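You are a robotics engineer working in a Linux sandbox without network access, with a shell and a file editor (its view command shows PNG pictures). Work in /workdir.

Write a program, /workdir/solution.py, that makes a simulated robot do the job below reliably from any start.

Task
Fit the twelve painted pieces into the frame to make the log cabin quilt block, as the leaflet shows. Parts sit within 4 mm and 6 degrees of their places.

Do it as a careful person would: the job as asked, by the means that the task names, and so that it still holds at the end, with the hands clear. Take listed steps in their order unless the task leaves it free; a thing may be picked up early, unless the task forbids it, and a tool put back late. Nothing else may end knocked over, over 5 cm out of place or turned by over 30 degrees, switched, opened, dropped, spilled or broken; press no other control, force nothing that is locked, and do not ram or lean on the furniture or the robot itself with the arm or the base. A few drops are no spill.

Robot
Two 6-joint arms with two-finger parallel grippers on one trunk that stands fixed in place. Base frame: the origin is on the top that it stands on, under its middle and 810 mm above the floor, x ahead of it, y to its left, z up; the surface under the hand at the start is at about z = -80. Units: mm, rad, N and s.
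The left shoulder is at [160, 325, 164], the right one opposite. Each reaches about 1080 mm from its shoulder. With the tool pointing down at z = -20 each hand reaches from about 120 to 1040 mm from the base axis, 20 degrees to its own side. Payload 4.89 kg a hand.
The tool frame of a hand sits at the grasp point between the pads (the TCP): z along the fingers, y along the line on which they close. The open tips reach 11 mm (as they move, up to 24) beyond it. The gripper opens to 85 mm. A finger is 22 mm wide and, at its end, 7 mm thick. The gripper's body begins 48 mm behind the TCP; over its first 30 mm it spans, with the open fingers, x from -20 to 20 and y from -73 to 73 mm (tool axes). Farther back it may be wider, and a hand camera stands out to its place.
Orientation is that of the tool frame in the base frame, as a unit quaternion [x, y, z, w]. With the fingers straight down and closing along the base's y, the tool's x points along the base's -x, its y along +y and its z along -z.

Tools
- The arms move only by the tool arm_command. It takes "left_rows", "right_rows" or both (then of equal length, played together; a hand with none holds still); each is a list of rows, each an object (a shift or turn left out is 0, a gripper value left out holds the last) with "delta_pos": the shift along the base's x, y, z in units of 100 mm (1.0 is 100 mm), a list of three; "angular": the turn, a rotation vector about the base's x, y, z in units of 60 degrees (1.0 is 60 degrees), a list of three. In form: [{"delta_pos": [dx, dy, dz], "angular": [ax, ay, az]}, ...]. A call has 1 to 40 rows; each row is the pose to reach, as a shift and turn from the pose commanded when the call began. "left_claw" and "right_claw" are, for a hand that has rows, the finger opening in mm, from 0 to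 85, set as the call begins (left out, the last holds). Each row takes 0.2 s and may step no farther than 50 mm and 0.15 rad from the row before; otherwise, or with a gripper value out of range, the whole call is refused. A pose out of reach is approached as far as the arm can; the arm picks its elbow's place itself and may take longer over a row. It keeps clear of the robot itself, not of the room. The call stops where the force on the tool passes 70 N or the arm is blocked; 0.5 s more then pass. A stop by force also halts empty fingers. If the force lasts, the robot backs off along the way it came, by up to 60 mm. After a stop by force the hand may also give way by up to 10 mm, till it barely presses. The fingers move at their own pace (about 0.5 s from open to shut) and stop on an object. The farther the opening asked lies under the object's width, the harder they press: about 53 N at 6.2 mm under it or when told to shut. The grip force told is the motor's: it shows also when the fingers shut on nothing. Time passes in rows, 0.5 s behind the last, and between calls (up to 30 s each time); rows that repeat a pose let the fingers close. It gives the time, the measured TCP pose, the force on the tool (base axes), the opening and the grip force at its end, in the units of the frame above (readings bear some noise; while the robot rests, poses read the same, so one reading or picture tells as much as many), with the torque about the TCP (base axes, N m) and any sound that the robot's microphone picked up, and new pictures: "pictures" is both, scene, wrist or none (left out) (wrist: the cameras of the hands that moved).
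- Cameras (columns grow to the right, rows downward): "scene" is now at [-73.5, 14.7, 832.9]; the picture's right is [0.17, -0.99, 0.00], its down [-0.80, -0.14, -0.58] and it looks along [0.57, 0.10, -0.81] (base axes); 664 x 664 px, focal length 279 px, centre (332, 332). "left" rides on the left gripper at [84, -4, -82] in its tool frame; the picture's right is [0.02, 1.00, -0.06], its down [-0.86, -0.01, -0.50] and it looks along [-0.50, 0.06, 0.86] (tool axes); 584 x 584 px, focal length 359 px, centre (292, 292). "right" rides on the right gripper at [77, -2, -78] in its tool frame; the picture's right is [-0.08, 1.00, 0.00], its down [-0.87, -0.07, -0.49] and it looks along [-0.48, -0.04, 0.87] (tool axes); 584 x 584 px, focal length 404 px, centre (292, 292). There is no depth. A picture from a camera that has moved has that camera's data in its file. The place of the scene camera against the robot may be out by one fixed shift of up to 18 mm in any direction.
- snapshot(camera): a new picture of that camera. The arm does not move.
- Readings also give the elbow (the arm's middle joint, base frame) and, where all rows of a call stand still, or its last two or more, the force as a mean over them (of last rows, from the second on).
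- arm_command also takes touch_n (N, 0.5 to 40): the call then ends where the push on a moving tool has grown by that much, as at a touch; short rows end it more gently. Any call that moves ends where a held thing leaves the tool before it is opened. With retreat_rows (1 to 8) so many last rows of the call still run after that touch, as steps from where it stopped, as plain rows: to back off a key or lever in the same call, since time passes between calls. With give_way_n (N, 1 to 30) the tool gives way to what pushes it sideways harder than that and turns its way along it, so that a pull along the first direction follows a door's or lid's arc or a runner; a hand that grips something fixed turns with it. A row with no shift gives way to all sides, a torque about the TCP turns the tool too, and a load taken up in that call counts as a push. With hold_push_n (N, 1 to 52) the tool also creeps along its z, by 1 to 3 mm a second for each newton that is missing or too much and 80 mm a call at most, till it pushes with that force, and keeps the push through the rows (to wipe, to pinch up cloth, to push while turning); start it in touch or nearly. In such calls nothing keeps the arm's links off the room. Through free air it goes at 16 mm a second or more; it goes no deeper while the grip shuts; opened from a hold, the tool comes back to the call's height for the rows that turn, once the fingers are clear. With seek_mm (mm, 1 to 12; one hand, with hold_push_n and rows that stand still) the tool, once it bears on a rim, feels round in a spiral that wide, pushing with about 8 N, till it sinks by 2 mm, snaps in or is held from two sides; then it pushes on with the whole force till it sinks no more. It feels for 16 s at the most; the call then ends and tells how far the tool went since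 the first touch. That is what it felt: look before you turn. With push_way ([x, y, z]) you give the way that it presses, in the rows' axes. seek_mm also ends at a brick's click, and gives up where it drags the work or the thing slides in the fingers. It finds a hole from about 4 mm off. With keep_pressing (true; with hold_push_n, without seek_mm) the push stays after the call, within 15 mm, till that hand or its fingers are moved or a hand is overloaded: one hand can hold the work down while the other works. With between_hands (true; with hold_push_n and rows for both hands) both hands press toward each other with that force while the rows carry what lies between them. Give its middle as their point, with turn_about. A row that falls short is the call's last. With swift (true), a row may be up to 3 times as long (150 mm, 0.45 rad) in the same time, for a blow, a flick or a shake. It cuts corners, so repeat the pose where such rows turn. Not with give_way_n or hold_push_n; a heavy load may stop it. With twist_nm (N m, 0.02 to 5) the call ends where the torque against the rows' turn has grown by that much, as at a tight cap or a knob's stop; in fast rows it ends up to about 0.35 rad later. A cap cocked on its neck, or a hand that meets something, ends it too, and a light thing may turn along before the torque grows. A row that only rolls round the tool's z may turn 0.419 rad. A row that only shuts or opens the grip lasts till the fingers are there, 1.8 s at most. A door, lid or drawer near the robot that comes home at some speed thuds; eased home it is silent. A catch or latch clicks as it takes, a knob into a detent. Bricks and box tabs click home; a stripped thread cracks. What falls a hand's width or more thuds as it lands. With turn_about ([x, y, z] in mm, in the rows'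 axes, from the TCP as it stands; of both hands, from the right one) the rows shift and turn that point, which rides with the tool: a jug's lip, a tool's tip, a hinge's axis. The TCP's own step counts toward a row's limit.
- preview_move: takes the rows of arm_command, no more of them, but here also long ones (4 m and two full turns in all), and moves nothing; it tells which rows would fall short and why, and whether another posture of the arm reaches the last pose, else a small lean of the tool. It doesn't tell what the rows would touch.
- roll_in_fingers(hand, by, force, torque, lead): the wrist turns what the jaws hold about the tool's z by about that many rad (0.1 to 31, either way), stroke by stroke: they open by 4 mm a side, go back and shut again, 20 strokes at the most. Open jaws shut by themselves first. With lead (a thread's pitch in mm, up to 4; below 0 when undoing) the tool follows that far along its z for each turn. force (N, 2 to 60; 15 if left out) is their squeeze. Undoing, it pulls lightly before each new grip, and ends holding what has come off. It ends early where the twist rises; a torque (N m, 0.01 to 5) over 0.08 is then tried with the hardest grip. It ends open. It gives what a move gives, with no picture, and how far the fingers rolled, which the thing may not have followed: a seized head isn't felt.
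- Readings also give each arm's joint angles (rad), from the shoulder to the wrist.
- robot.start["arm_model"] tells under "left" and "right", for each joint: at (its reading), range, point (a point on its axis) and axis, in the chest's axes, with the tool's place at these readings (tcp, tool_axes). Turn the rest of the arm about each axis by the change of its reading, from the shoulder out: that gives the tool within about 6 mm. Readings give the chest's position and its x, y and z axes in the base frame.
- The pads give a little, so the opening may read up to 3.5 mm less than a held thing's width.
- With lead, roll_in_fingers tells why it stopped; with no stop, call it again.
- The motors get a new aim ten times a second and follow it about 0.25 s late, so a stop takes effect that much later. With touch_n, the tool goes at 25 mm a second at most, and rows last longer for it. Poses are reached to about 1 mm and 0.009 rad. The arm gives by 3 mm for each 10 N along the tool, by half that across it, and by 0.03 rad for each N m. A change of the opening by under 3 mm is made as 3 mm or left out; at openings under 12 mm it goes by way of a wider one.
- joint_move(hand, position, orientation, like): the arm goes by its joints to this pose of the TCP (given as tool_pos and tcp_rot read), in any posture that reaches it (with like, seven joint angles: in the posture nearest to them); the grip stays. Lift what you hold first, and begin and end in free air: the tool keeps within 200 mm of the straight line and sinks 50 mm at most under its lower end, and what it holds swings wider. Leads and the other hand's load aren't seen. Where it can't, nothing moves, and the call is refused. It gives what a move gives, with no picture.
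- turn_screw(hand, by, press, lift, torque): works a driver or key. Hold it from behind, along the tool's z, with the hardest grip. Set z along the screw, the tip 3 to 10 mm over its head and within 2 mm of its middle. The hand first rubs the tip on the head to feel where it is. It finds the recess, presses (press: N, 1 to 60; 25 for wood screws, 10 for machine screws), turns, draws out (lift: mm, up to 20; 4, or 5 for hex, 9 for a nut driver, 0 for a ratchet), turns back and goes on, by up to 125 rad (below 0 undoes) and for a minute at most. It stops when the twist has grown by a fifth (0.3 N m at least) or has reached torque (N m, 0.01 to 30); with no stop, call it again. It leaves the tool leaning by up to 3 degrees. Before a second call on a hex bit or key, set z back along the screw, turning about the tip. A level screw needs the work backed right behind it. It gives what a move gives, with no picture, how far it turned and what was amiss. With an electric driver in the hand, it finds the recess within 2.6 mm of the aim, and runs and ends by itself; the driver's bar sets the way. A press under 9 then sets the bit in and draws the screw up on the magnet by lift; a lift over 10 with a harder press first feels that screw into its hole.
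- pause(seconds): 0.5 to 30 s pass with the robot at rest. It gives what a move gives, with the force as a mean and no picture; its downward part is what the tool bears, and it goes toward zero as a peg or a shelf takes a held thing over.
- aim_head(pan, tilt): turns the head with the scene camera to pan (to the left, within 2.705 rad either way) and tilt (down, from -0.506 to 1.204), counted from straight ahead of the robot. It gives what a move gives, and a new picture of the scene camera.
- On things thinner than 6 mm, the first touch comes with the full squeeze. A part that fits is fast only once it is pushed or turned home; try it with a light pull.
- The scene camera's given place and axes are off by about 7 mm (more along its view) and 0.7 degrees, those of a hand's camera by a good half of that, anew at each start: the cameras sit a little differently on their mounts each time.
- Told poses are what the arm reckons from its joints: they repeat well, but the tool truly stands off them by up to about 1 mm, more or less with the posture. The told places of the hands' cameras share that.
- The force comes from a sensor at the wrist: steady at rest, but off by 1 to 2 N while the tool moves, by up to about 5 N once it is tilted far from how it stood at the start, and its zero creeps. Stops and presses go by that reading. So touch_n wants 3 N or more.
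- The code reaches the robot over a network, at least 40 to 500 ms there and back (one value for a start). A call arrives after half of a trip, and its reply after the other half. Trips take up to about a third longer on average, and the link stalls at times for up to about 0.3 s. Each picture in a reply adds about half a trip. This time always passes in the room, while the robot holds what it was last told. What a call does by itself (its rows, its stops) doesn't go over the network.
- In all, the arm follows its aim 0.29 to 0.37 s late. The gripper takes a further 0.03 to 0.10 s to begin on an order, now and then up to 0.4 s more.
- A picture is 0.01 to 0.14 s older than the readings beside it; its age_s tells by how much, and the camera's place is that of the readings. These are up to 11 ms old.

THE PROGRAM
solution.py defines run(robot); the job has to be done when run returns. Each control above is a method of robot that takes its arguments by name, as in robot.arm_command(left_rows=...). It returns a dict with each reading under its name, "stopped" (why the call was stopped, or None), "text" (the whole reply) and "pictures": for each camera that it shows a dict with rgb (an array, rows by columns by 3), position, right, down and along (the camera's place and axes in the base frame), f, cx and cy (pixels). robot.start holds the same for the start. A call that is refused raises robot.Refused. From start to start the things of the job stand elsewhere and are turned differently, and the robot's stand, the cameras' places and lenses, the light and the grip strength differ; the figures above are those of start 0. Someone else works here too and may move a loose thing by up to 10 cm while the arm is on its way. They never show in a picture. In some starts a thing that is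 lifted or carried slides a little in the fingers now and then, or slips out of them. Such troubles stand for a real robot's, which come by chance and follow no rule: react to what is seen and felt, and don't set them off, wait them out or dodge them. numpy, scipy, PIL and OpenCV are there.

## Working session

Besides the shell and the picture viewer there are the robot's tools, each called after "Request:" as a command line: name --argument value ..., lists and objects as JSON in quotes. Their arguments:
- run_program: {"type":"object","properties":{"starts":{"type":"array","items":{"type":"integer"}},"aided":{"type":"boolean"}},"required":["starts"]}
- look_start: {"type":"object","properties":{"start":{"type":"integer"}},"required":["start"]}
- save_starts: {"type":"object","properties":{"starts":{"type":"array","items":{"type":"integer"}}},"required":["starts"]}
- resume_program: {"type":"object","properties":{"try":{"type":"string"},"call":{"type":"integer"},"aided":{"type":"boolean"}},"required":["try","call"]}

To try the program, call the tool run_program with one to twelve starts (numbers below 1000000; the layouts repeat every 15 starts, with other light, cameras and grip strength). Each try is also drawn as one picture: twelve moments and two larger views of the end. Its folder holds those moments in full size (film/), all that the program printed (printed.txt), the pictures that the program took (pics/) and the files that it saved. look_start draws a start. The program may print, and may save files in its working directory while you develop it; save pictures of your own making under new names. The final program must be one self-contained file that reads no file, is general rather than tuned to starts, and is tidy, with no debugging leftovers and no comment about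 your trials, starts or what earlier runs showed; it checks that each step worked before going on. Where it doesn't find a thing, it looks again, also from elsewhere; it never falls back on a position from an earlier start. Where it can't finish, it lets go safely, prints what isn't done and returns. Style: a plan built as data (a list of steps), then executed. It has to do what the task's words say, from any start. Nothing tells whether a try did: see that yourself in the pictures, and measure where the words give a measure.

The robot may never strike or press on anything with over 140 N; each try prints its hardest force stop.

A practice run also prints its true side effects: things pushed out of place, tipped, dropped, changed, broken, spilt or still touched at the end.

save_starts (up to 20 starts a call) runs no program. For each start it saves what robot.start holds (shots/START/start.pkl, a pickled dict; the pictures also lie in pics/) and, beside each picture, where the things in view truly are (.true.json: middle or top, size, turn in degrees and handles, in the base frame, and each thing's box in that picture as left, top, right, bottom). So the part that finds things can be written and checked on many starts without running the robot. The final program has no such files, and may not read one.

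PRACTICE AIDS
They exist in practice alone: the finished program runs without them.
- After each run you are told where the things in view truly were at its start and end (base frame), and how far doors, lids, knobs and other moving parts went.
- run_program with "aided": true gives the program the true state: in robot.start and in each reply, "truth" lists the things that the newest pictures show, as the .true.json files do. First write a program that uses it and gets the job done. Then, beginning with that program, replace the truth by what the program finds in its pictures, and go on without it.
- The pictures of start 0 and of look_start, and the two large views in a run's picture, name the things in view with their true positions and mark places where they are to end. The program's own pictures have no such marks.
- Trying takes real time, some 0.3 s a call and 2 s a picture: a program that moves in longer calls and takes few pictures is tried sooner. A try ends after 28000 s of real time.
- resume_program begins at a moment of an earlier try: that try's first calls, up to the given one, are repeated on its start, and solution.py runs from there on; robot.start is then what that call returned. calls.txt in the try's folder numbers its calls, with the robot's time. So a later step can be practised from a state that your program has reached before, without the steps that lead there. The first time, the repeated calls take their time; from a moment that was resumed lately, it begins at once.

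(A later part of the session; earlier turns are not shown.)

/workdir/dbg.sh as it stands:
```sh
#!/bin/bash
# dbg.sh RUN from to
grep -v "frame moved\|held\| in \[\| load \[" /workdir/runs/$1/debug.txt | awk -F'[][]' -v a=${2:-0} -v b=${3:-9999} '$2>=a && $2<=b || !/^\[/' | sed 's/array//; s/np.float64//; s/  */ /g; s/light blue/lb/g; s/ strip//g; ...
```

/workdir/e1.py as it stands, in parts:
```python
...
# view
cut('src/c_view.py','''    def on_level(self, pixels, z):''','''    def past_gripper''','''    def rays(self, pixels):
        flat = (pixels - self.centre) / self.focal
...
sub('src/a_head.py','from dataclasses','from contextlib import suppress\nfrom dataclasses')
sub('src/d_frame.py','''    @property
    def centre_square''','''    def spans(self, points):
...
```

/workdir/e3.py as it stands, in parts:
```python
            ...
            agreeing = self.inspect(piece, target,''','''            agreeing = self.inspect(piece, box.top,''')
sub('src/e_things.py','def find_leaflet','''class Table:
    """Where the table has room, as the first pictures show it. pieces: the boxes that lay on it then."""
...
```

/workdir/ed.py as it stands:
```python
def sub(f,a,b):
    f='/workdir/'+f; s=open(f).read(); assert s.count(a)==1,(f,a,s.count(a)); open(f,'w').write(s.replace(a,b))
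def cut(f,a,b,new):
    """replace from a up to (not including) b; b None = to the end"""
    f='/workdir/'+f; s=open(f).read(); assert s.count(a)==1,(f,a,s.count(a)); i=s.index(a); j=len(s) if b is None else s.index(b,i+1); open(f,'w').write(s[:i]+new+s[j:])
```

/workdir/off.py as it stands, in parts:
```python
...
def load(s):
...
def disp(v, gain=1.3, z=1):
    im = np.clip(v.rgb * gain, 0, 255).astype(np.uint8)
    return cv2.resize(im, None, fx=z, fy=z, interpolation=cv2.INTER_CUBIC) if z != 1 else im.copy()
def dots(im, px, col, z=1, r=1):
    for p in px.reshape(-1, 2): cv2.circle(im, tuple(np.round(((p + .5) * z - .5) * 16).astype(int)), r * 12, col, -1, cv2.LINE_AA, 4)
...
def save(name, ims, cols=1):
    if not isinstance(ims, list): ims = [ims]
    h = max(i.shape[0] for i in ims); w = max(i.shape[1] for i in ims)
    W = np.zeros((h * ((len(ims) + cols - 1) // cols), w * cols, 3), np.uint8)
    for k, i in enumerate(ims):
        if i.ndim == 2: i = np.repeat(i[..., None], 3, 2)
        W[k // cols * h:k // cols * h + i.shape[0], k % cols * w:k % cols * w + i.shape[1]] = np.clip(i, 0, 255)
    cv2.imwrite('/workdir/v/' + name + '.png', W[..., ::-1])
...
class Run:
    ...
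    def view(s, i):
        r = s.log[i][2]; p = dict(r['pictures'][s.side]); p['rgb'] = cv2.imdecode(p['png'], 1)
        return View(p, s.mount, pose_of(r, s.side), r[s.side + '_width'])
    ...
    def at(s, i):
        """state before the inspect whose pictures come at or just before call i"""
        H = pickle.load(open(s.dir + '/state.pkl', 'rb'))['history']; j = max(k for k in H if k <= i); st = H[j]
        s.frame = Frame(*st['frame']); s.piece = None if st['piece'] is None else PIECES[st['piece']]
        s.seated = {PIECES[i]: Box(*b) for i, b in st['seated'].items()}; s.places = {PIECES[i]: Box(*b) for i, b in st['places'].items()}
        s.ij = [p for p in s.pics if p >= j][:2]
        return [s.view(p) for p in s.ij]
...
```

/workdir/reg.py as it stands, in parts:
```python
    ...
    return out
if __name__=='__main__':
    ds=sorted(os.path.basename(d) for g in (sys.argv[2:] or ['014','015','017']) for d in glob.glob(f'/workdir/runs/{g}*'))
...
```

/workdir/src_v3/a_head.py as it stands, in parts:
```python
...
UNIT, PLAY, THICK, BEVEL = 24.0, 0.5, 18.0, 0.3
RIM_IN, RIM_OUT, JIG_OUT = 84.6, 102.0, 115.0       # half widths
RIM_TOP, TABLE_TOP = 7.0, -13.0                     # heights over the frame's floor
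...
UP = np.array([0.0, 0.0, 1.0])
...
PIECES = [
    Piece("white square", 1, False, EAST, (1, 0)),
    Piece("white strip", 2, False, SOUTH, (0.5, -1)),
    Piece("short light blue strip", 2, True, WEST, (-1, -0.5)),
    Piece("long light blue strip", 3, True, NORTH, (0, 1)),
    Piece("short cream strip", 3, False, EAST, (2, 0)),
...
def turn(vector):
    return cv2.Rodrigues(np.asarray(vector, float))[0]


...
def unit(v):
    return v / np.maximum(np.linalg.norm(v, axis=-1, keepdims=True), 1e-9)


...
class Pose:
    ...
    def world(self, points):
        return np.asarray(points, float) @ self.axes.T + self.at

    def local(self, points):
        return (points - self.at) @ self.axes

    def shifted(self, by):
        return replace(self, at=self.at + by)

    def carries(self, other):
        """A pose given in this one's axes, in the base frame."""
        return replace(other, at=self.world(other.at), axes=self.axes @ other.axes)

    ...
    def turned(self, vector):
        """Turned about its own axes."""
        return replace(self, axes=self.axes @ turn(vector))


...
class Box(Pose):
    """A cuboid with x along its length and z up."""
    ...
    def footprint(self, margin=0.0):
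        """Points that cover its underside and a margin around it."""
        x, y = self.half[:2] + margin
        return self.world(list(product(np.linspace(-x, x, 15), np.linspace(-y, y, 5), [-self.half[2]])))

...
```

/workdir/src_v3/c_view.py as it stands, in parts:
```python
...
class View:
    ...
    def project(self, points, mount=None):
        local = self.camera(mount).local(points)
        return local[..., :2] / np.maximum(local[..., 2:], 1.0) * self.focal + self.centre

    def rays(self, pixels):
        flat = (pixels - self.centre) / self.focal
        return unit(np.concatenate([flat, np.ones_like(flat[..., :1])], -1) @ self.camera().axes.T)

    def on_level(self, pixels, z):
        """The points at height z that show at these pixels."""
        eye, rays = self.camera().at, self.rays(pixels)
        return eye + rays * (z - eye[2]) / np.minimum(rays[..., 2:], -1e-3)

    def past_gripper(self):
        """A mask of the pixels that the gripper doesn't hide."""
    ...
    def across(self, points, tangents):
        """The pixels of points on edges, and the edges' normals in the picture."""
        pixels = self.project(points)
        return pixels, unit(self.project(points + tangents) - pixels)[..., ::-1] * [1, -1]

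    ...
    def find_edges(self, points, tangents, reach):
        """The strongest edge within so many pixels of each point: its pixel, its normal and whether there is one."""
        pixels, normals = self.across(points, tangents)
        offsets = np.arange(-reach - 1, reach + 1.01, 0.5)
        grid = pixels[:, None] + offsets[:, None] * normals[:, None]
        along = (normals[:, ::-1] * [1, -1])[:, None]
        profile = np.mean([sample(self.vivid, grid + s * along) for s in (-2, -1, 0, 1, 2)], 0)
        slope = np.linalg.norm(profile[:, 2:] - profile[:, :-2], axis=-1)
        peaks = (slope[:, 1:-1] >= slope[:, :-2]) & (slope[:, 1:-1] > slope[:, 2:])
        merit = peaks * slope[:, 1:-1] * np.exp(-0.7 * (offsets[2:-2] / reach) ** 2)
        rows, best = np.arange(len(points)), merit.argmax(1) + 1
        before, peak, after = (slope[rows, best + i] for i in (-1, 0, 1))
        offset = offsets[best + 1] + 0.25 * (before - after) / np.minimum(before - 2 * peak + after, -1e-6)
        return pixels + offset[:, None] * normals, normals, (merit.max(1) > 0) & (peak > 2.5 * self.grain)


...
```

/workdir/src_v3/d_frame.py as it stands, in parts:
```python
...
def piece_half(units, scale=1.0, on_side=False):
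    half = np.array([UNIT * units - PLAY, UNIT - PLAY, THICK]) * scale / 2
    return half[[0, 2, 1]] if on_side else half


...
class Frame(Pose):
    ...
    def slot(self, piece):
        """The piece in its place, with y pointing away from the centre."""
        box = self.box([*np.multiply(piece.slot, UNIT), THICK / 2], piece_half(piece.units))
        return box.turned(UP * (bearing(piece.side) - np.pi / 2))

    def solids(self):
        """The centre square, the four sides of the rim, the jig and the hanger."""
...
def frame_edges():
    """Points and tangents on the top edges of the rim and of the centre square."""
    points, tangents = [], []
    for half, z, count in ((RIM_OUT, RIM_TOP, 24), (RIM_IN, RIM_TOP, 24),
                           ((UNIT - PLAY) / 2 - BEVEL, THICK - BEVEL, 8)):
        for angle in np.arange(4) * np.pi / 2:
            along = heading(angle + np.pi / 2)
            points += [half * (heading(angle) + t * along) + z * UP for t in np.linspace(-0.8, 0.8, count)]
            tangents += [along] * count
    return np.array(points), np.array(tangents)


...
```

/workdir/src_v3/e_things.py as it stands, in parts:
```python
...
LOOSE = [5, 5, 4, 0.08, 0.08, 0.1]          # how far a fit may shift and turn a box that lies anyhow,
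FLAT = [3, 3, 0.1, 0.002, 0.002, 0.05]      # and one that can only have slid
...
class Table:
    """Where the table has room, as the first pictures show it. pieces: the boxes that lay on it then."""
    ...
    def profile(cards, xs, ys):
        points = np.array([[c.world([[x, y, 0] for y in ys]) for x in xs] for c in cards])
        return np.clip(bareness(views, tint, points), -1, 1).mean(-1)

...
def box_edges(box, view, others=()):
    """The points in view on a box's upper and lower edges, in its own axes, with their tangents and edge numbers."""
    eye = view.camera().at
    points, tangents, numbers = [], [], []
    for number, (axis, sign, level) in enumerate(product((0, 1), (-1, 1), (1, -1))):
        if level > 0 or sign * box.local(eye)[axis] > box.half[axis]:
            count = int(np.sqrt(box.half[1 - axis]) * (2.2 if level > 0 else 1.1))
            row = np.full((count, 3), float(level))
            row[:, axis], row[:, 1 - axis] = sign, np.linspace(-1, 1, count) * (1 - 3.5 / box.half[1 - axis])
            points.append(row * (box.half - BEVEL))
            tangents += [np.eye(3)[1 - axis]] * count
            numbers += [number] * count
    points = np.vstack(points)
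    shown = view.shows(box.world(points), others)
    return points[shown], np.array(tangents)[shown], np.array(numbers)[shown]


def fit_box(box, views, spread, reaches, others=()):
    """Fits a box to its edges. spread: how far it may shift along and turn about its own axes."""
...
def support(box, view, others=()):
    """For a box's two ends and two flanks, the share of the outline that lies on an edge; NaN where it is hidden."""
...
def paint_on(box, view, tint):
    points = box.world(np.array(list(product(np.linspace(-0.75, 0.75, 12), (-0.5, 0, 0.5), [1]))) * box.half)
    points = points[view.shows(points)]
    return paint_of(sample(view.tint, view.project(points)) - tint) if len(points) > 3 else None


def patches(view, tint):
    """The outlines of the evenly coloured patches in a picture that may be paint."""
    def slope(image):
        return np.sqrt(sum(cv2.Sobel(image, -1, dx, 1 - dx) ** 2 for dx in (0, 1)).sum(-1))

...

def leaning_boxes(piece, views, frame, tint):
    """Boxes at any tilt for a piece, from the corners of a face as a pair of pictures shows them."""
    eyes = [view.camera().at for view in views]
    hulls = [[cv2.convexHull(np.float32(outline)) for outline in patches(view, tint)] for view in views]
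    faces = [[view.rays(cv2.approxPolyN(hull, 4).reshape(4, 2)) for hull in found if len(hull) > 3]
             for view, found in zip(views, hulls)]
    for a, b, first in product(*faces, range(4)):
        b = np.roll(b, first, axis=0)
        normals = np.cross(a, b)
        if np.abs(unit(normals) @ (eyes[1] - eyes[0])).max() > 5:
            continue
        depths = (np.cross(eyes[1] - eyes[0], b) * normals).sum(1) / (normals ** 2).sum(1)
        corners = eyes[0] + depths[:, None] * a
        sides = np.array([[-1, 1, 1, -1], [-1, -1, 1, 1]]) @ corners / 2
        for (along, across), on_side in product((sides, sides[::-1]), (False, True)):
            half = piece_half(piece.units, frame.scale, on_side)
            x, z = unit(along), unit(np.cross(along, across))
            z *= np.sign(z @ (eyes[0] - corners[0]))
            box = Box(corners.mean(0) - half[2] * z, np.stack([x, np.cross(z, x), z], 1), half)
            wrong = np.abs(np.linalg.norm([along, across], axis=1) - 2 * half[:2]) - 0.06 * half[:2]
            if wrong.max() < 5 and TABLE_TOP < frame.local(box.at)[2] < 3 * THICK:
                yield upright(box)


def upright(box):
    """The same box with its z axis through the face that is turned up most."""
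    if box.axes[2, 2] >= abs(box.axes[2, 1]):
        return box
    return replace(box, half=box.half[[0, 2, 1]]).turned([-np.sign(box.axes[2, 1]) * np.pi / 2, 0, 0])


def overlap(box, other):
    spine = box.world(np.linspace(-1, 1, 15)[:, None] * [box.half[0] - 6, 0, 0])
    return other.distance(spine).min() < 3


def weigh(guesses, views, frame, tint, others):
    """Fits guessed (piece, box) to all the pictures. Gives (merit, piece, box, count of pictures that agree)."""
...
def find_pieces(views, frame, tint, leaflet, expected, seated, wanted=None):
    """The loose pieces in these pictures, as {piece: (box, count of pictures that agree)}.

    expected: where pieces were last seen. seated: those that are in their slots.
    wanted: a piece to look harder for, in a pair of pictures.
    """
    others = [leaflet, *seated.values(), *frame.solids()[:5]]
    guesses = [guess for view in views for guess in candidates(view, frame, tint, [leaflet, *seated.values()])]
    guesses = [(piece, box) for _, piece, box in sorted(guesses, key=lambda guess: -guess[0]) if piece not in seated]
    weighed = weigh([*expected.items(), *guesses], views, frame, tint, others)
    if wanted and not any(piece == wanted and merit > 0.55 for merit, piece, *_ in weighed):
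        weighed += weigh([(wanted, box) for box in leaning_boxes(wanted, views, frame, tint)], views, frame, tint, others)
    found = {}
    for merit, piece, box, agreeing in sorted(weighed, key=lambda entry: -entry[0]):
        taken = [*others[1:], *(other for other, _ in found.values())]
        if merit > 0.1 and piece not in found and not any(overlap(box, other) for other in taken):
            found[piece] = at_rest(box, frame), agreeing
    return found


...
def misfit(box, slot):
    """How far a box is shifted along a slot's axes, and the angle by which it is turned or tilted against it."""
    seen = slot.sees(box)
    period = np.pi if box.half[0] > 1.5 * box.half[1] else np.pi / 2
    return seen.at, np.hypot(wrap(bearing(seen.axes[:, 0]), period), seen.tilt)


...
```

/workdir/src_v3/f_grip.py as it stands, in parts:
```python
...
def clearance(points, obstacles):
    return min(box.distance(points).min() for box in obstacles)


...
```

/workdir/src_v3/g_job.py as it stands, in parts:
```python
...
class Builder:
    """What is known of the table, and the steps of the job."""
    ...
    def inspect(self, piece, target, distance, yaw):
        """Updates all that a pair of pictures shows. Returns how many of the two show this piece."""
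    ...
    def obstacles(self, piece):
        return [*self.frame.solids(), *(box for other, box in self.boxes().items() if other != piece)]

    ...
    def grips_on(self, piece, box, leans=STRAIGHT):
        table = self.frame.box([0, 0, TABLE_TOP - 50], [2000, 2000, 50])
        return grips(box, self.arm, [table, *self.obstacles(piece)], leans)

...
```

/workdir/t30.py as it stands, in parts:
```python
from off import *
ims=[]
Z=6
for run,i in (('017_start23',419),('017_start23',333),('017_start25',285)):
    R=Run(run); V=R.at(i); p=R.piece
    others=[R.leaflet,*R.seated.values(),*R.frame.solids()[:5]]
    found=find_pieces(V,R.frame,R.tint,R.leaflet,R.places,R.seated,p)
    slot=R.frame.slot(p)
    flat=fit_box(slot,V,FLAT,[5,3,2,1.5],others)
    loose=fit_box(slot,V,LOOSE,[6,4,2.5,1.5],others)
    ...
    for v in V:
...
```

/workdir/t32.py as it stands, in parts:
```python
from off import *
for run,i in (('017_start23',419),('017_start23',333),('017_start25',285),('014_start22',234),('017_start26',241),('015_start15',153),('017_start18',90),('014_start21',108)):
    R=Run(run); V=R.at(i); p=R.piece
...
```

```bash
cd /workdir && python3 - <<'E'
from ed import *
sub('src/c_view.py','''        """The pixels of points on edges, and the edges' normals in the picture."""
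        pixels = self.project(points)
        return pixels, unit(self.project(points + tangents) - pixels)[..., ::-1] * [1, -1]''','''        """The pixels of points on edges that have their face on the left, and their outward normals."""
        pixels = self.project(points)
        return pixels, unit(self.project(points + tangents) - pixels)[..., ::-1] * [-1, 1]''')
sub('src/c_view.py','''        merit = peaks * slope[:, 1:-1] * np.exp(-0.7 * (offsets[2:-2] / reach) ** 2)
''','''        strength = slope[:, 1:-1] * (peaks & (slope[:, 1:-1] > 2.5 * self.grain))
        darkens = profile[:, 3:-1, 0] < profile[:, 1:-3, 0]
        seam = ndimage.maximum_filter1d(strength * darkens, 7, mode="constant", origin=3)
        own = darkens | (seam < 0.15 * strength)        # the far side of a dark seam is the neighbour's edge
        merit = strength * own * np.exp(-0.7 * (offsets[2:-2] / reach) ** 2)
''')
sub('src/c_view.py',"(merit.max(1) > 0) & (peak > 2.5 * self.grain)","merit.max(1) > 0")
sub('src/d_frame.py',"            tangents += [along] * count","            tangents += [-along if half == RIM_IN else along] * count")
sub('src/e_things.py',"            tangents += [np.eye(3)[1 - axis]] * count","            tangents += [np.cross(level * UP, sign * np.eye(3)[axis])] * count")
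E
python3 t30.py; time python3 reg.py seam
```

```text
017_start23 419 found [-0.07 -1.66  0.  ] 0.0006744952232022872 [array([1.  , 0.93, 0.97, 1.  ]), array([1.  , 1.  , 0.99, 0.95])] [0.96 0.98]
017_start23 419 flat [ 0.02 -1.5  -0.  ] 0.00012345963084701379 [array([1.  , 0.93, 1.  , 1.  ]), array([1.  , 1.  , 1.  , 0.89])] [0.97 0.95]
017_start23 419 loose [-0.01 -1.5   0.09] 0.007064613370096703 [array([1.  , 0.93, 0.99, 1.  ]), array([1.  , 1.  , 1.  , 0.94])] [0.97 0.97]
017_start23 419 l2 [-0.   -1.51  0.05] 0.004664926598464022 [array([1.  , 0.93, 0.99, 1.  ]), array([1.  , 1.  , 1.  , 0.91])] [0.97 0.96]
017_start23 333 found [ 0.95 -0.95  0.  ] 0.0006471246176964485 [array([1.  , 0.83, 0.93, 1.  ]), array([1.  , 1.  , 1.  , 0.97])] [0.91 0.99]
017_start23 333 flat [ 1.07 -0.91  0.  ] 0.0004420931646812013 [array([0.82, 1.  , 1.  , 0.94]), array([1.  , 1.  , 0.99, 0.99])] [0.9 1. ]
017_start23 333 loose [ 1.05 -0.6  -0.  ] 0.04006622070510131 [array([0.81, 1.  , 1.  , 1.  ]), array([1.  , 1.  , 0.93, 0.97])] [0.91 0.96]
017_start23 333 l2 [ 1.06 -0.61 -0.02] 0.03912278446218641 [array([0.81, 1.  , 1.  , 1.  ]), array([1.  , 1.  , 0.93, 0.97])] [0.91 0.96]
017_start25 285 found [ 0.33 -0.71  0.  ] 0.0048907353415894445 [array([1.  , 0.93, 0.98, 1.  ]), array([1.  , 1.  , 0.99, 0.87])] [0.96 0.94]
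017_start25 285 flat [ 0.33 -0.48  0.  ] 0.0049218868203944255 [array([1.  , 0.93, 1.  , 1.  ]), array([1.  , 1.  , 1.  , 0.76])] [0.97 0.88]
017_start25 285 loose [ 0.37 -0.48  0.45] 0.018554408158266016 [array([1.  , 0.95, 1.  , 1.  ]), array([1.  , 1.  , 0.96, 0.9 ])] [0.98 0.95]
017_start25 285 l2 [ 0.37 -0.48  0.42] 0.01722190870164445 [array([1.  , 0.95, 1.  , 1.  ]), array([1.  , 1.  , 0.97, 0.89])] [0.98 0.94]
01415 182 short grey [ 0. -0.  0.] 0 | 1 [-0.1  0.3 -0.4] 0 True 
01415 184 short grey [ 0. -0.  0.] 0 | 1 [-0.   0.5 -0.4] 0 True 
01415 192 short grey [ 1. -1.  0.] 0 | 1 [-0.3 -0.2 -0.4] 0 True 
01415 194 short grey [ 1. -1.  0.] 0 | 1 [-0.3 -0.3 -0.4] 0 True 
01415 323 long navy [ 0. -1.  0.] 0 | 1 [ 0.3  0.5 -0.4] 0 True 
01415 325 long navy [-0. -1.  0.] 0 | 1 [ 0.4  0.3 -0.4] 0 True 
01415 337 long navy [ 0. -1.  0.] 0 | 1 [-0.3  0.1 -0.4] 0 True 
01415 339 long navy [ 0. -1.  0.] 0 | 1 [-0.5  0.1 -0.4] 0 True 
01422 190 short grey [-1. -1.  0.] 0 | 1 [ 0.5  0.5 -0.3] 0 True 
01422 200 short grey [ 0. -1.  0.] 0 | 1 [-0.2  0.3 -0.3] 0 True 
01422 202 short grey [ 1. -1.  0.] 0 | 1 [-0.3  0.4 -0.3] 0 True 
01422 234 short navy [ 1. -0.  0.] 0 | 1 [-0.   0.1 -0.3] 0 True 
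01422 266 long navy [ 1. -0.  0.] 0 | 1 [-0.3  0.3 -0.3] 0 True 
01422 268 long navy [ 1. -1.  0.] 0 | 1 [-0.2  0.4 -0.3] 0 True 
01424 149 long cream [  13. -106.    0.] 0 | 2 [ 0.5 -0.4 -0.2] 0 False ['short cream strip']
01424 160 long cream [  13. -105.    0.] 0 | 2 [ 0.5 -0.2 -0.2] 0 False ['short light blue strip', 'long light blue strip']
01424 172 short cream [ 3. -1.  0.] 0 | 2 [ 0.1  0.4 -0.2] 0 False ['long light blue strip']
01424 182 short cream [ 1. -1.  0.] 0 | 2 [-0.7 -0.3 -0.2] 0 True ['long light blue strip']
01515 186 short grey [ 0. -0.  1.] 0 | 1 [ 0.2 -0.6 -0.5] 0 True 
01515 188 short grey [0. 0. 1.] 0 | 1 [-0.1 -0.5 -0.5] 0 True 
01515 243 long navy [1. 1. 1.] 0 | 1 [-0.4  0.1 -0.5] 0 True 
01515 245 long navy [1. 1. 1.] 0 | 1 [-0.3 -0.1 -0.5] 0 True 
01528 161 short blue [0. 1. 0.] 0 | 1 [-0.5 -0.2 -0.2] 0 True 
01717 254 short navy [-2. 13.  7.] 0 | 2 [0.3 0.4 0.5] 1 False 
01717 322 long navy [-3.  7.  7.] 0 | 2 [-0.1 -0.3  0.3] 1 False 
01718 122 short cream [ -3. -20.  17.] 0 | 2 [-0.8 -0.1 -0.5] 0 False ['white square']
01718 218 long blue [-54.  38.   6.] 0 | 1 [-0.2 -0.3  0.3] 2 False 
01718 220 long blue [-55.  38.   6.] 0 | 2 [0.1 0.1 0.6] 0 False 
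01718 271 long grey [-24.   6.   6.] 0 | 2 [0.2 0.  1. ] 0 False 
01723 44 white [-39. -25.  10.] 28 | MISSED 
01723 46 white [-39. -25.  10.] 28 | MISSED 
01723 394 long navy [-22.  15.   7.] 0 | 2 [0.  0.3 1. ] 0 False 
01725 205 short grey [  2. -19.  17.] 0 | 2 [ 0.9  0.2 -0.7] 0 False ['short cream strip']
01726 190 short blue [-18. -36.  18.] 0 | 2 [-0.3 -0.2  0.1] 0 False ['short light blue strip']
01726 218 long blue [-55.  43.   7.] 0 | 1 [ 0.1 -0.5  0.7] 1 False 
01726 220 long blue [-55.  43.   7.] 0 | 2 [ 0.1 -0.3  0.2] 0 False 
01729 109 short light blue [ 90. -54.   5.] 14 | 2 [ 0.4 -0.3  0.8] 15 False ['white square']
303 cases; seated 234 [-0.1   0.07 -0.19] [0.47 0.49 0.38] [1.75 2.03 1.02] time 3.4 7.508727073669434
real	9m11.741s
user	17m19.777s
sys	0m2.882s
```

```bash
cd /workdir && cat > t33.py <<'E'
from off import *
ims=[];Z=2
for run,i,k in (('014_start15',182,None),('014_start15',323,None),('014_start22',200,None),('014_start22',234,None),('014_start22',266,None),('015_start15',186,None),('015_start15',243,None),('015_start28',161,None),('014_start24',160,2),('014_start24',160,3),('014_start24',182,3)):
    R=Run(run); V=R.at(i); p=R.piece if k is None else PIECES[k]
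    others=[R.leaflet,*[b for q,b in R.seated.items() if q!=p],*R.frame.solids()[:5]]
    b=fit_box(R.frame.slot(p),V,LOOSE if k is None else FLAT,[6,4,2.5,1.5],others)
    print(run,i,p.name,*misfit(b,R.frame.slot(p)),[support(b,v,others) for v in V],[paint_on(b,v,R.tint) for v in V])
    if (run,i,k) in (('014_start15',182,None),('014_start15',323,None),('014_start24',160,3)):
      for v in V:
        im=disp(v,z=Z); pts,_,_=box_edges(b,v,others); dots(im,v.project(b.world(pts)),(255,0,0),Z,1)
        c=(v.project(b.top)*Z).astype(int)
        ims.append(im[max(c[1]-280,0):c[1]+280,max(c[0]-220,0):c[0]+220])
save('a',ims,4)
E
python3 t33.py | sed 's/array//g'
```

```text
014_start15 182 short grey strip [-0.53 -1.05  0.29] 0.023705202771878833 [([ nan, 0.98, 1.  , 1.  ]), ([1.  , 1.  , 1.  , 0.96])] [False, False]
014_start15 323 long navy strip [ 0.18 -1.94  0.21] 0.030205402093858705 [([ nan, 0.99, 0.87, 1.  ]), ([1.  , 1.  , 0.9 , 0.86])] [True, True]
014_start22 200 short grey strip [ 0.5  -1.35 -0.5 ] 0.026848191017429336 [([ nan, 1.  , 0.95, 1.  ]), ([1.  , 1.  , 1.  , 0.99])] [False, False]
014_start22 234 short navy strip [ 0.36 -1.17 -0.82] 0.03877335925128242 [([nan,  1., nan,  1.]), ([1.  , 0.59,  nan, 0.98])] [True, True]
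014_start22 266 long navy strip [ 0.71 -2.18  0.05] 0.02907904910032384 [([ nan, 0.95, 1.  , 1.  ]), ([1.  , 0.89, 1.  , 0.78])] [True, True]
015_start15 186 short grey strip [-0.2  -1.32  0.33] 0.04748817293746652 [([nan,  1.,  1.,  1.]), ([1., 1., 1., 1.])] [False, False]
015_start15 243 long navy strip [0.27 0.15 0.41] 0.00520139991844296 [([nan,  1.,  1.,  1.]), ([1.  , 1.  , 1.  , 0.95])] [True, True]
015_start28 161 short blue strip [-0.22  1.11  0.02] 0.008589073784023907 [([nan,  1.,  1.,  1.]), ([1.  , 0.97, 1.  , 0.98])] [True, True]
014_start24 160 short light blue strip [-2.56 -0.29  0.  ] 0.0009191240189763162 [([1.  , 1.  , 1.  , 0.64]), ([1.  , 1.  , 1.  , 0.28])] [True, True]
014_start24 160 long light blue strip [-0.63  0.16  0.01] 0.062092303218452057 [([1.  , 0.67, 0.89, 0.97]), ([1.  , 0.93, 0.83, 0.95])] [True, True]
014_start24 182 long light blue strip [-2.7   0.89  0.01] 0.05297644674788932 [([0.99, 0.99, 0.88, 0.96]), ([1.  , 0.8 , 0.93, 1.  ])] [True, True]
```

View /workdir/v/a.png

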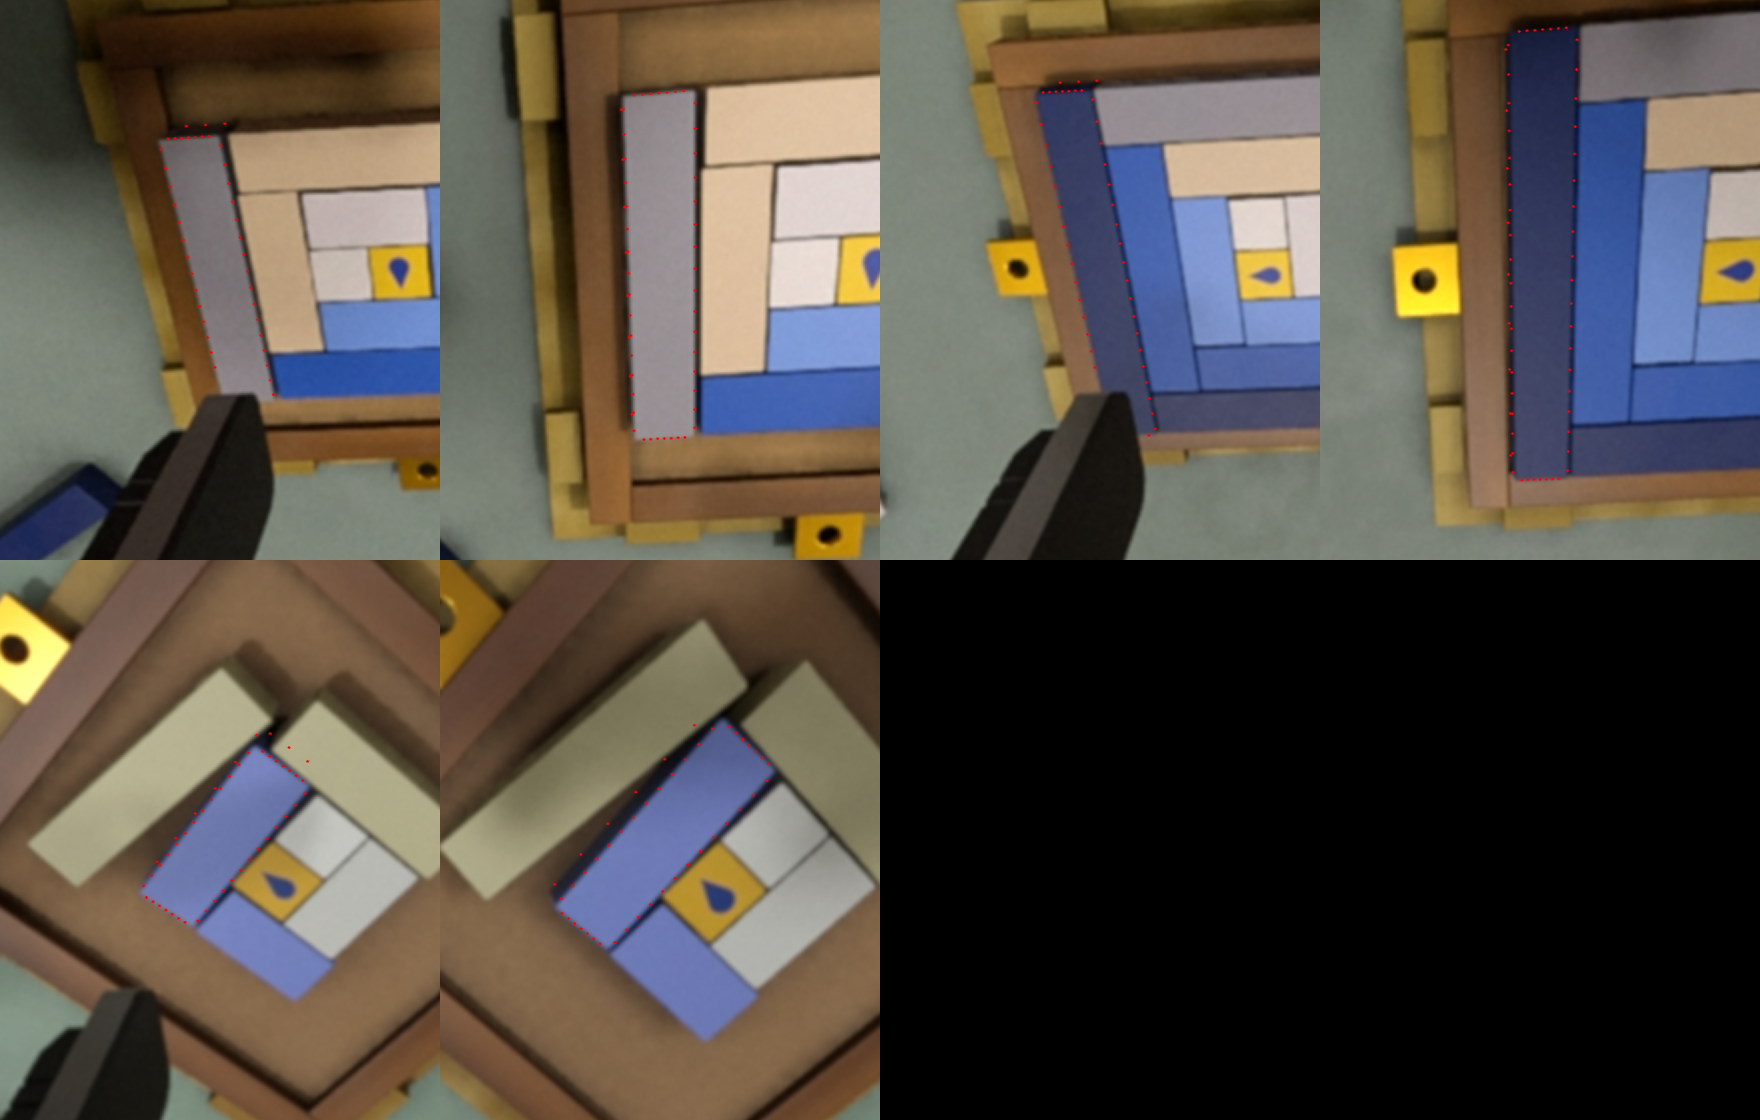

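```bash
cd /workdir && cat > t34.py <<'E'
from off import *
import multiprocessing as mp, time
cv2.setNumThreads(1)
def pnp_boxes(piece, view, frame, tint, depths):
    camera = view.camera()
    hulls = [cv2.convexHull(np.float32(outline), clockwise=True) for outline in patches(view, tint)]
    faces = [cv2.approxPolyN(hull, 4).reshape(4, 2) for hull in hulls if len(hull) > 3]
    for corners, first, on_side in product(faces, (0, 1), (False, True)):
        half = piece_half(piece.units, frame.scale, on_side)
        face = np.array([[-1, -1, 0], [1, -1, 0], [1, 1, 0], [-1, 1, 0]]) * half
        flat = (np.roll(corners, first, axis=0) - view.centre) / view.focal
        _, turns, shifts, errors = cv2.solvePnPGeneric(face, flat, np.eye(3), None, flags=cv2.SOLVEPNP_IPPE)
        for (vector, shift, error), depth in product(zip(turns, shifts, errors), depths):
            top = camera.carries(Box(depth * shift.ravel(), turn(vector.ravel()), half))
            top = top if top.local(camera.at)[2] > 0 else top.turned([np.pi, 0, 0])
            box = top.shifted(-half[2] * top.axes[:, 2])
            low = frame.local(box.corners())[:, 2].min()
            if error * view.focal < 1.5 and TABLE_TOP - 6 < low < 1.5 * THICK and box.tilt < 1.0 and paint_on(box, view, tint) == piece.blue:
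                yield upright(box)
def one(a):
    d,js=a; R=Run(d); out=[]
    for j,tl,tt in js:
        V=R.at(j); p=R.piece; slot=R.frame.slot(p)
        others=[R.leaflet,*R.seated.values(),*R.frame.solids()[:5]]
        row=[]
        for gen in (lambda:leaning_boxes(p,V,R.frame,R.tint),lambda:(b for v in V for b in pnp_boxes(p,v,R.frame,R.tint,(1,))),lambda:(b for v in V for b in pnp_boxes(p,v,R.frame,R.tint,(1,.96,1.04)))):
            t=time.time(); B=list(gen()); W=weigh([(p,b) for b in B],V,R.frame,R.tint,others)
            W=[w for w in W if not any(overlap(w[2],o) for o in others[1:])]
            m,_,b,n=max(W,key=lambda w:w[0]) if W else (0,0,slot,0)
            row.append(f'{len(B):3d} m{m:5.2f} n{n} e{np.linalg.norm(slot.local(b.at)-tl):5.1f} t{np.degrees(b.tilt):3.0f} {time.time()-t:3.1f}s')
        out.append(f'{d[:3]}{d[9:]} {j} {p.name[:10]} {tt} | '+' | '.join(row))
    return out
if __name__=='__main__':
    res=pickle.load(open('/tmp/reg_seam.pkl','rb')); D={}
    for r in res:
        if r['ttilt']>3: D.setdefault(r['run'],[]).append((r['j'],r['true'],r['ttilt']))
    D['017_start18']=D['017_start18'][:6]+D['017_start18'][-2:]
    w=[x for x in D['017_start23'] if x[0]==44][0]
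    D['017_start23']+=[(j,*w[1:]) for j in (48,50,68,70,72,90,92)]
    with mp.Pool(2) as P: print('\n'.join(sum(P.map(one,D.items(),1),[])))
E
time python3 t34.py
```

```text
01424 19 white squa 11 |  60 m 0.74 n2 e  0.9 t 11 0.8s |  32 m 0.74 n2 e  0.9 t 11 0.6s |  99 m 0.74 n2 e  0.9 t 11 1.2s
01427 64 long light 10 |  24 m 0.79 n2 e  2.2 t 11 1.2s |  23 m 0.79 n2 e  2.1 t 10 0.7s |  66 m 0.79 n2 e  2.1 t 10 1.4s
01428 247 long navy  17 |  24 m 0.69 n2 e  0.8 t 17 3.4s |  10 m 0.69 n2 e  0.7 t 17 0.6s |  28 m 0.69 n2 e  0.7 t 17 1.2s
01524 19 white squa 11 |  61 m 0.79 n2 e  0.9 t 10 0.9s |  34 m 0.76 n2 e  1.0 t 11 0.8s | 105 m 0.76 n2 e  0.9 t 11 1.4s
01716 191 short blue 31 |  19 m 0.61 n2 e  1.3 t 32 1.0s |  31 m 0.59 n2 e  1.7 t 32 0.9s |  90 m 0.62 n2 e  1.5 t 32 2.1s
01718 381 long navy  29 |  11 m 0.66 n2 e  0.9 t 28 2.8s |  11 m 0.65 n2 e  0.9 t 28 0.7s |  32 m 0.65 n2 e  0.9 t 28 1.4s
01718 383 long navy  29 |   9 m 0.65 n2 e  0.9 t 28 3.0s |  18 m 0.66 n2 e  0.9 t 28 0.8s |  53 m 0.66 n2 e  0.9 t 28 1.8s
01718 385 long navy  29 |  22 m 0.64 n2 e  0.9 t 28 3.3s |  19 m 0.63 n2 e  0.9 t 28 0.8s |  54 m 0.64 n2 e  0.9 t 28 1.5s
01718 387 long navy  29 |  14 m 0.64 n2 e  0.8 t 28 3.0s |  20 m 0.61 n2 e  0.7 t 28 0.8s |  51 m 0.61 n2 e  0.7 t 28 1.7s
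01718 389 long navy  29 |  22 m 0.64 n2 e  0.8 t 27 3.2s |  20 m 0.63 n2 e  0.8 t 28 0.8s |  51 m 0.63 n2 e  0.8 t 28 1.6s
01718 391 long navy  29 |  20 m 0.60 n2 e  1.2 t 29 3.0s |  20 m 0.61 n2 e  1.2 t 28 0.9s |  54 m 0.61 n2 e  1.2 t 28 1.8s
01718 455 long navy  21 |  28 m 0.43 n2 e  0.9 t 21 2.9s |  17 m 0.34 n2 e  0.6 t 21 0.8s |  49 m 0.43 n2 e  0.9 t 21 1.7s
01718 457 long navy  21 |  28 m 0.40 n2 e  1.2 t 20 2.7s |  22 m 0.39 n2 e  1.2 t 22 0.8s |  64 m 0.39 n2 e  1.3 t 23 1.8s
01719 204 long grey  12 |  25 m 0.79 n2 e  0.5 t 12 1.2s |  11 m 0.79 n2 e  0.6 t 12 0.5s |  40 m 0.79 n2 e  0.6 t 12 1.1s
01723 44 white stri 28 |   0 m 0.00 n0 e 47.4 t  0 0.4s |  12 m 0.48 n2 e  1.2 t 25 0.4s |  34 m 0.48 n2 e  1.2 t 25 0.7s
01723 46 white stri 28 |   0 m 0.00 n0 e 47.5 t  0 0.5s |   9 m 0.03 n1 e288.1 t 26 0.3s |  28 m 0.03 n1 e288.1 t 26 0.6s
01723 48 white stri 28 |   0 m 0.00 n0 e 47.4 t  0 0.3s |   6 m 0.21 n1 e264.6 t 34 0.3s |  22 m 0.21 n1 e264.6 t 34 0.5s
01723 50 white stri 28 |   5 m-0.10 n0 e277.3 t 30 1.4s |   6 m-0.10 n0 e276.8 t 29 0.4s |  19 m 0.00 n0 e287.0 t 29 0.6s
01723 68 white stri 28 |   0 m 0.00 n0 e 47.4 t  0 0.4s |   3 m-0.15 n0 e279.4 t 39 0.3s |   7 m-0.15 n0 e279.4 t 39 0.4s
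01723 70 white stri 28 |  21 m-0.50 n0 e242.4 t  6 0.5s |   2 m 0.00 n0 e392.7 t 38 0.3s |   7 m 0.00 n0 e392.7 t 38 0.4s
01723 72 white stri 28 |   5 m-0.10 n0 e265.4 t 30 1.3s |  10 m-0.07 n0 e 66.4 t 41 0.4s |  30 m 0.00 n0 e221.5 t 34 0.8s
01723 90 white stri 28 |   0 m 0.00 n0 e 47.4 t  0 0.8s |   9 m 0.19 n1 e315.3 t 31 0.3s |  27 m 0.19 n1 e315.3 t 31 0.5s
01723 92 white stri 28 |  18 m 0.17 n2 e  1.1 t 29 0.6s |  10 m-0.01 n1 e238.8 t 30 0.4s |  28 m 0.00 n0 e312.8 t 21 0.6s
01729 109 short ligh 14 |  67 m 0.66 n2 e  0.8 t 15 2.1s |  18 m 0.65 n2 e  0.9 t 14 0.8s |  60 m 0.65 n2 e  1.7 t 14 1.8s
real	0m52.730s
user	1m25.092s
sys	0m0.951s
```

```bash
cd /workdir && python3 - <<'E'
from ed import *
cut('src/e_things.py','def leaning_boxes','def upright','''def leaning_boxes(piece, view, frame, tint):
    """Boxes at any tilt for a piece, from the corners of the patches that may be one of its faces."""
    camera = view.camera()
    hulls = [cv2.convexHull(np.float32(outline)) for outline in patches(view, tint)]
    quads = [cv2.approxPolyN(hull, 4).reshape(4, 2) for hull in hulls if len(hull) > 3]
    for quad, first, on_side in product(quads, (0, 1), (False, True)):
        half = piece_half(piece.units, frame.scale, on_side)
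        face = np.array([[-1, -1, 0], [-1, 1, 0], [1, 1, 0], [1, -1, 0]]) * half
        seen = (np.roll(quad, first, axis=0) - view.centre) / view.focal
        _, *answers = cv2.solvePnPGeneric(face, seen, np.eye(3), None, flags=cv2.SOLVEPNP_IPPE)
        for vector, at, error in zip(*answers):
            top = camera.carries(Box(at.ravel(), turn(vector), half))
            box = top.shifted(-half[2] * top.axes[:, 2])
            foot = frame.local(box.corners())[:, 2].min()
            if error * view.focal < 1.5 and TABLE_TOP - 6 < foot < 1.5 * THICK and box.tilt < 1.0:
                if paint_on(box, view, tint) == piece.blue:
                    yield upright(box)


''')
sub('src/e_things.py','''        weighed += weigh([(wanted, box) for box in leaning_boxes(wanted, views, frame, tint)], views, frame, tint, others)
''','''        guesses = [(wanted, box) for view in views for box in leaning_boxes(wanted, view, frame, tint)]
        weighed += weigh(guesses, views, frame, tint, others)
''')
sub('src/e_things.py','''    expected: where pieces were last seen. seated: those that are in their slots.
    wanted: a piece to look harder for, in a pair of pictures.
''','''    expected: where pieces were last seen. seated: those that are in their slots. wanted: a piece to look harder for.
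''')
sub('src/c_view.py','''    def rays(self, pixels):
        flat = (pixels - self.centre) / self.focal
        return unit(np.concatenate([flat, np.ones_like(flat[..., :1])], -1) @ self.camera().axes.T)

    def on_level(self, pixels, z):
        """The points at height z that show at these pixels."""
        eye, rays = self.camera().at, self.rays(pixels)
        return eye + rays * (z - eye[2]) / np.minimum(rays[..., 2:], -1e-3)
''','''    def on_level(self, pixels, z):
        """The points at height z that show at these pixels."""
        camera, flat = self.camera(), (pixels - self.centre) / self.focal
        rays = np.concatenate([flat, np.ones_like(flat[..., :1])], -1) @ camera.axes.T
        return camera.at + rays * (z - camera.at[2]) / np.minimum(rays[..., 2:], -1e-3)
''')
open('/workdir/off.py','a').write('''    def builder(s, i):
        """a Builder in the state after the inspect that ends at call i"""
        class Rb: start = s.log[0][2]
        b = Builder(Rb); b.arm = b.arms[s.side == 'right']; V = s.at(i)
        b.arm.mount = s.mount; b.arm.leaflet = s.leaflet; b.arm.reply = s.log[i][2]; b.arm.aim = b.arm.pose
        b.frame, b.tint, b.places, b.seated = s.frame, s.tint, dict(s.places), dict(s.seated)
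        b.table = Table(b.frame, [s.view(p) for p in s.pics[2:9]], b.tint, [])
        it = iter(V); b.look = lambda *a: next(it)
        b.inspect(s.piece, s.places[s.piece].top if s.piece in s.places else s.frame.at, 0, 0)
        return b
''')
E
grep -n "rays" src/*.py | head; cat > t35.py <<'E'
from off import *
R=Run('017_start23'); b=R.builder(44); print(R.piece in b.places and misfit(b.places[R.piece],b.frame.slot(R.piece)))
R=Run('017_start18')
for i in (383,455):
    b=R.builder(i); p=R.piece; box=b.places[p]; slot=b.frame.slot(p)
    print(misfit(box,slot)); print(slot.local(box.corners())+[0,0,slot.half[2]], 'k',b.frame.scale, 'rim', RIM_IN*b.frame.scale-72*b.frame.scale)
    print('grips',len(list(b.grips_on(p,box))))
    for d in (12,20,30):
        way=d*slot.axes[:,1]
        swept = box.footprint(-2.5) + 3 * UP + np.linspace(0, way, 6)[:, None]
        print(d,clearance(swept,b.obstacles(p)),any(b.grips_on(p,box.shifted(.8*way))))
E
python3 t35.py; ./dbg.sh 017_start18 395 460 | grep -v "get at\|inspect"; python3 pv.py 017_start18 454 455 >/dev/null
```

```text
src/c_view.py:44:        rays = np.concatenate([flat, np.ones_like(flat[..., :1])], -1) @ camera.axes.T
src/c_view.py:45:        return camera.at + rays * (z - camera.at[2]) / np.minimum(rays[..., 2:], -1e-3)
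src/g_job.py:108:    def strays(self):
src/g_job.py:395:        piece = (self.strays() + [due])[0]
src/g_job.py:397:        DEBUG(piece.name, *misfit(self.boxes()[piece], self.frame.slot(piece)), round(np.degrees(self.boxes()[piece].tilt), 1), [p.name for p in self.strays()])
src/g_job.py:398:        if piece in self.seated or piece != (self.strays() + [due])[0]:
src/g_job.py:406:        if grip and grip.square and self.strays() in ([], [due]):
(array([-38.73, -25.5 ,   8.59]), np.float64(0.45628590334426655))
(array([0.31, 4.81, 3.95]), np.float64(0.48896077916541003))
[[ 78.31  18.26  10.43]
 [ 78.22  10.39  25.23]
 [ 78.32  -1.05   0.16]
 [ 78.24  -8.92  14.95]
 [-77.61  18.54   9.71]
 [-77.7   10.67  24.5 ]
 [-77.6   -0.77  -0.57]
 [-77.68  -8.64  14.22]] k 0.9308805735990062 rim 11.729095227347472
grips 0
12 -1.7004564387258236 False
20 -2.8977856112717504 False
30 -2.8977856112717504 False
(array([0.85, 0.97, 3.07]), np.float64(0.3602371873760152))
[[ 78.89  13.82   7.92]
 [ 78.77   7.92  23.6 ]
 [ 78.85  -6.65   0.21]
 [ 78.73 -12.55  15.89]
 [-77.02  14.5    7.01]
 [-77.14   8.6   22.69]
 [-77.07  -5.97  -0.69]
 [-77.19 -11.87  14.99]] k 0.9308805735990062 rim 11.729095227347472
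grips 0
12 -0.5755289287001126 False
20 -3.3132389476321364 False
30 -3.3132389476321364 True
[395] long navy [0.27 2.01 4.42] 0.291 16.7 ['long navy']
[399] dragged [-12. 0.08 -0.26]
[401] long navy [1.28 1.94 4.58] 0.355 20.3 ['long navy']
[405] dragged [-12. 0.09 -0.23]
[407] long navy [1.39 1.56 4.43] 0.332 19.0 ['long navy']
[411] dragged [-12. 0.07 -0.22]
[413] long navy [1.39 1.52 4.92] 0.332 19.0 ['long navy']
[417] dragged [-12. 0.09 -0.26]
[419] long navy [1.41 1.11 5.11] 0.306 17.5 ['long navy']
[423] dragged [-44.99 0.34 -1.08]
[425] long navy [1.49 0.8 4.93] 0.347 19.9 ['long navy']
[429] dragged [-12. 0.08 -0.23]
[431] long navy [1.3 0.73 4.55] 0.282 16.1 ['long navy']
[435] dragged [-12. 0.07 -0.23]
[437] long navy [1.2 0.86 4.6 ] 0.312 17.9 ['long navy']
[441] dragged [-12. 0.09 -0.27]
[443] long navy [1.5 0.76 5.12] 0.317 18.2 ['long navy']
[447] dragged [-44.99 0.33 -1.02]
[449] long navy [1.58 0.88 5.12] 0.329 18.9 ['long navy']
[453] dragged [12. -0.08 -0.23]
[455] long navy [1.22 0.8 4.43] 0.363 20.8 ['long navy']
[457] long navy [1.04 0.72 4.73] 0.312 17.9 ['long navy']
```

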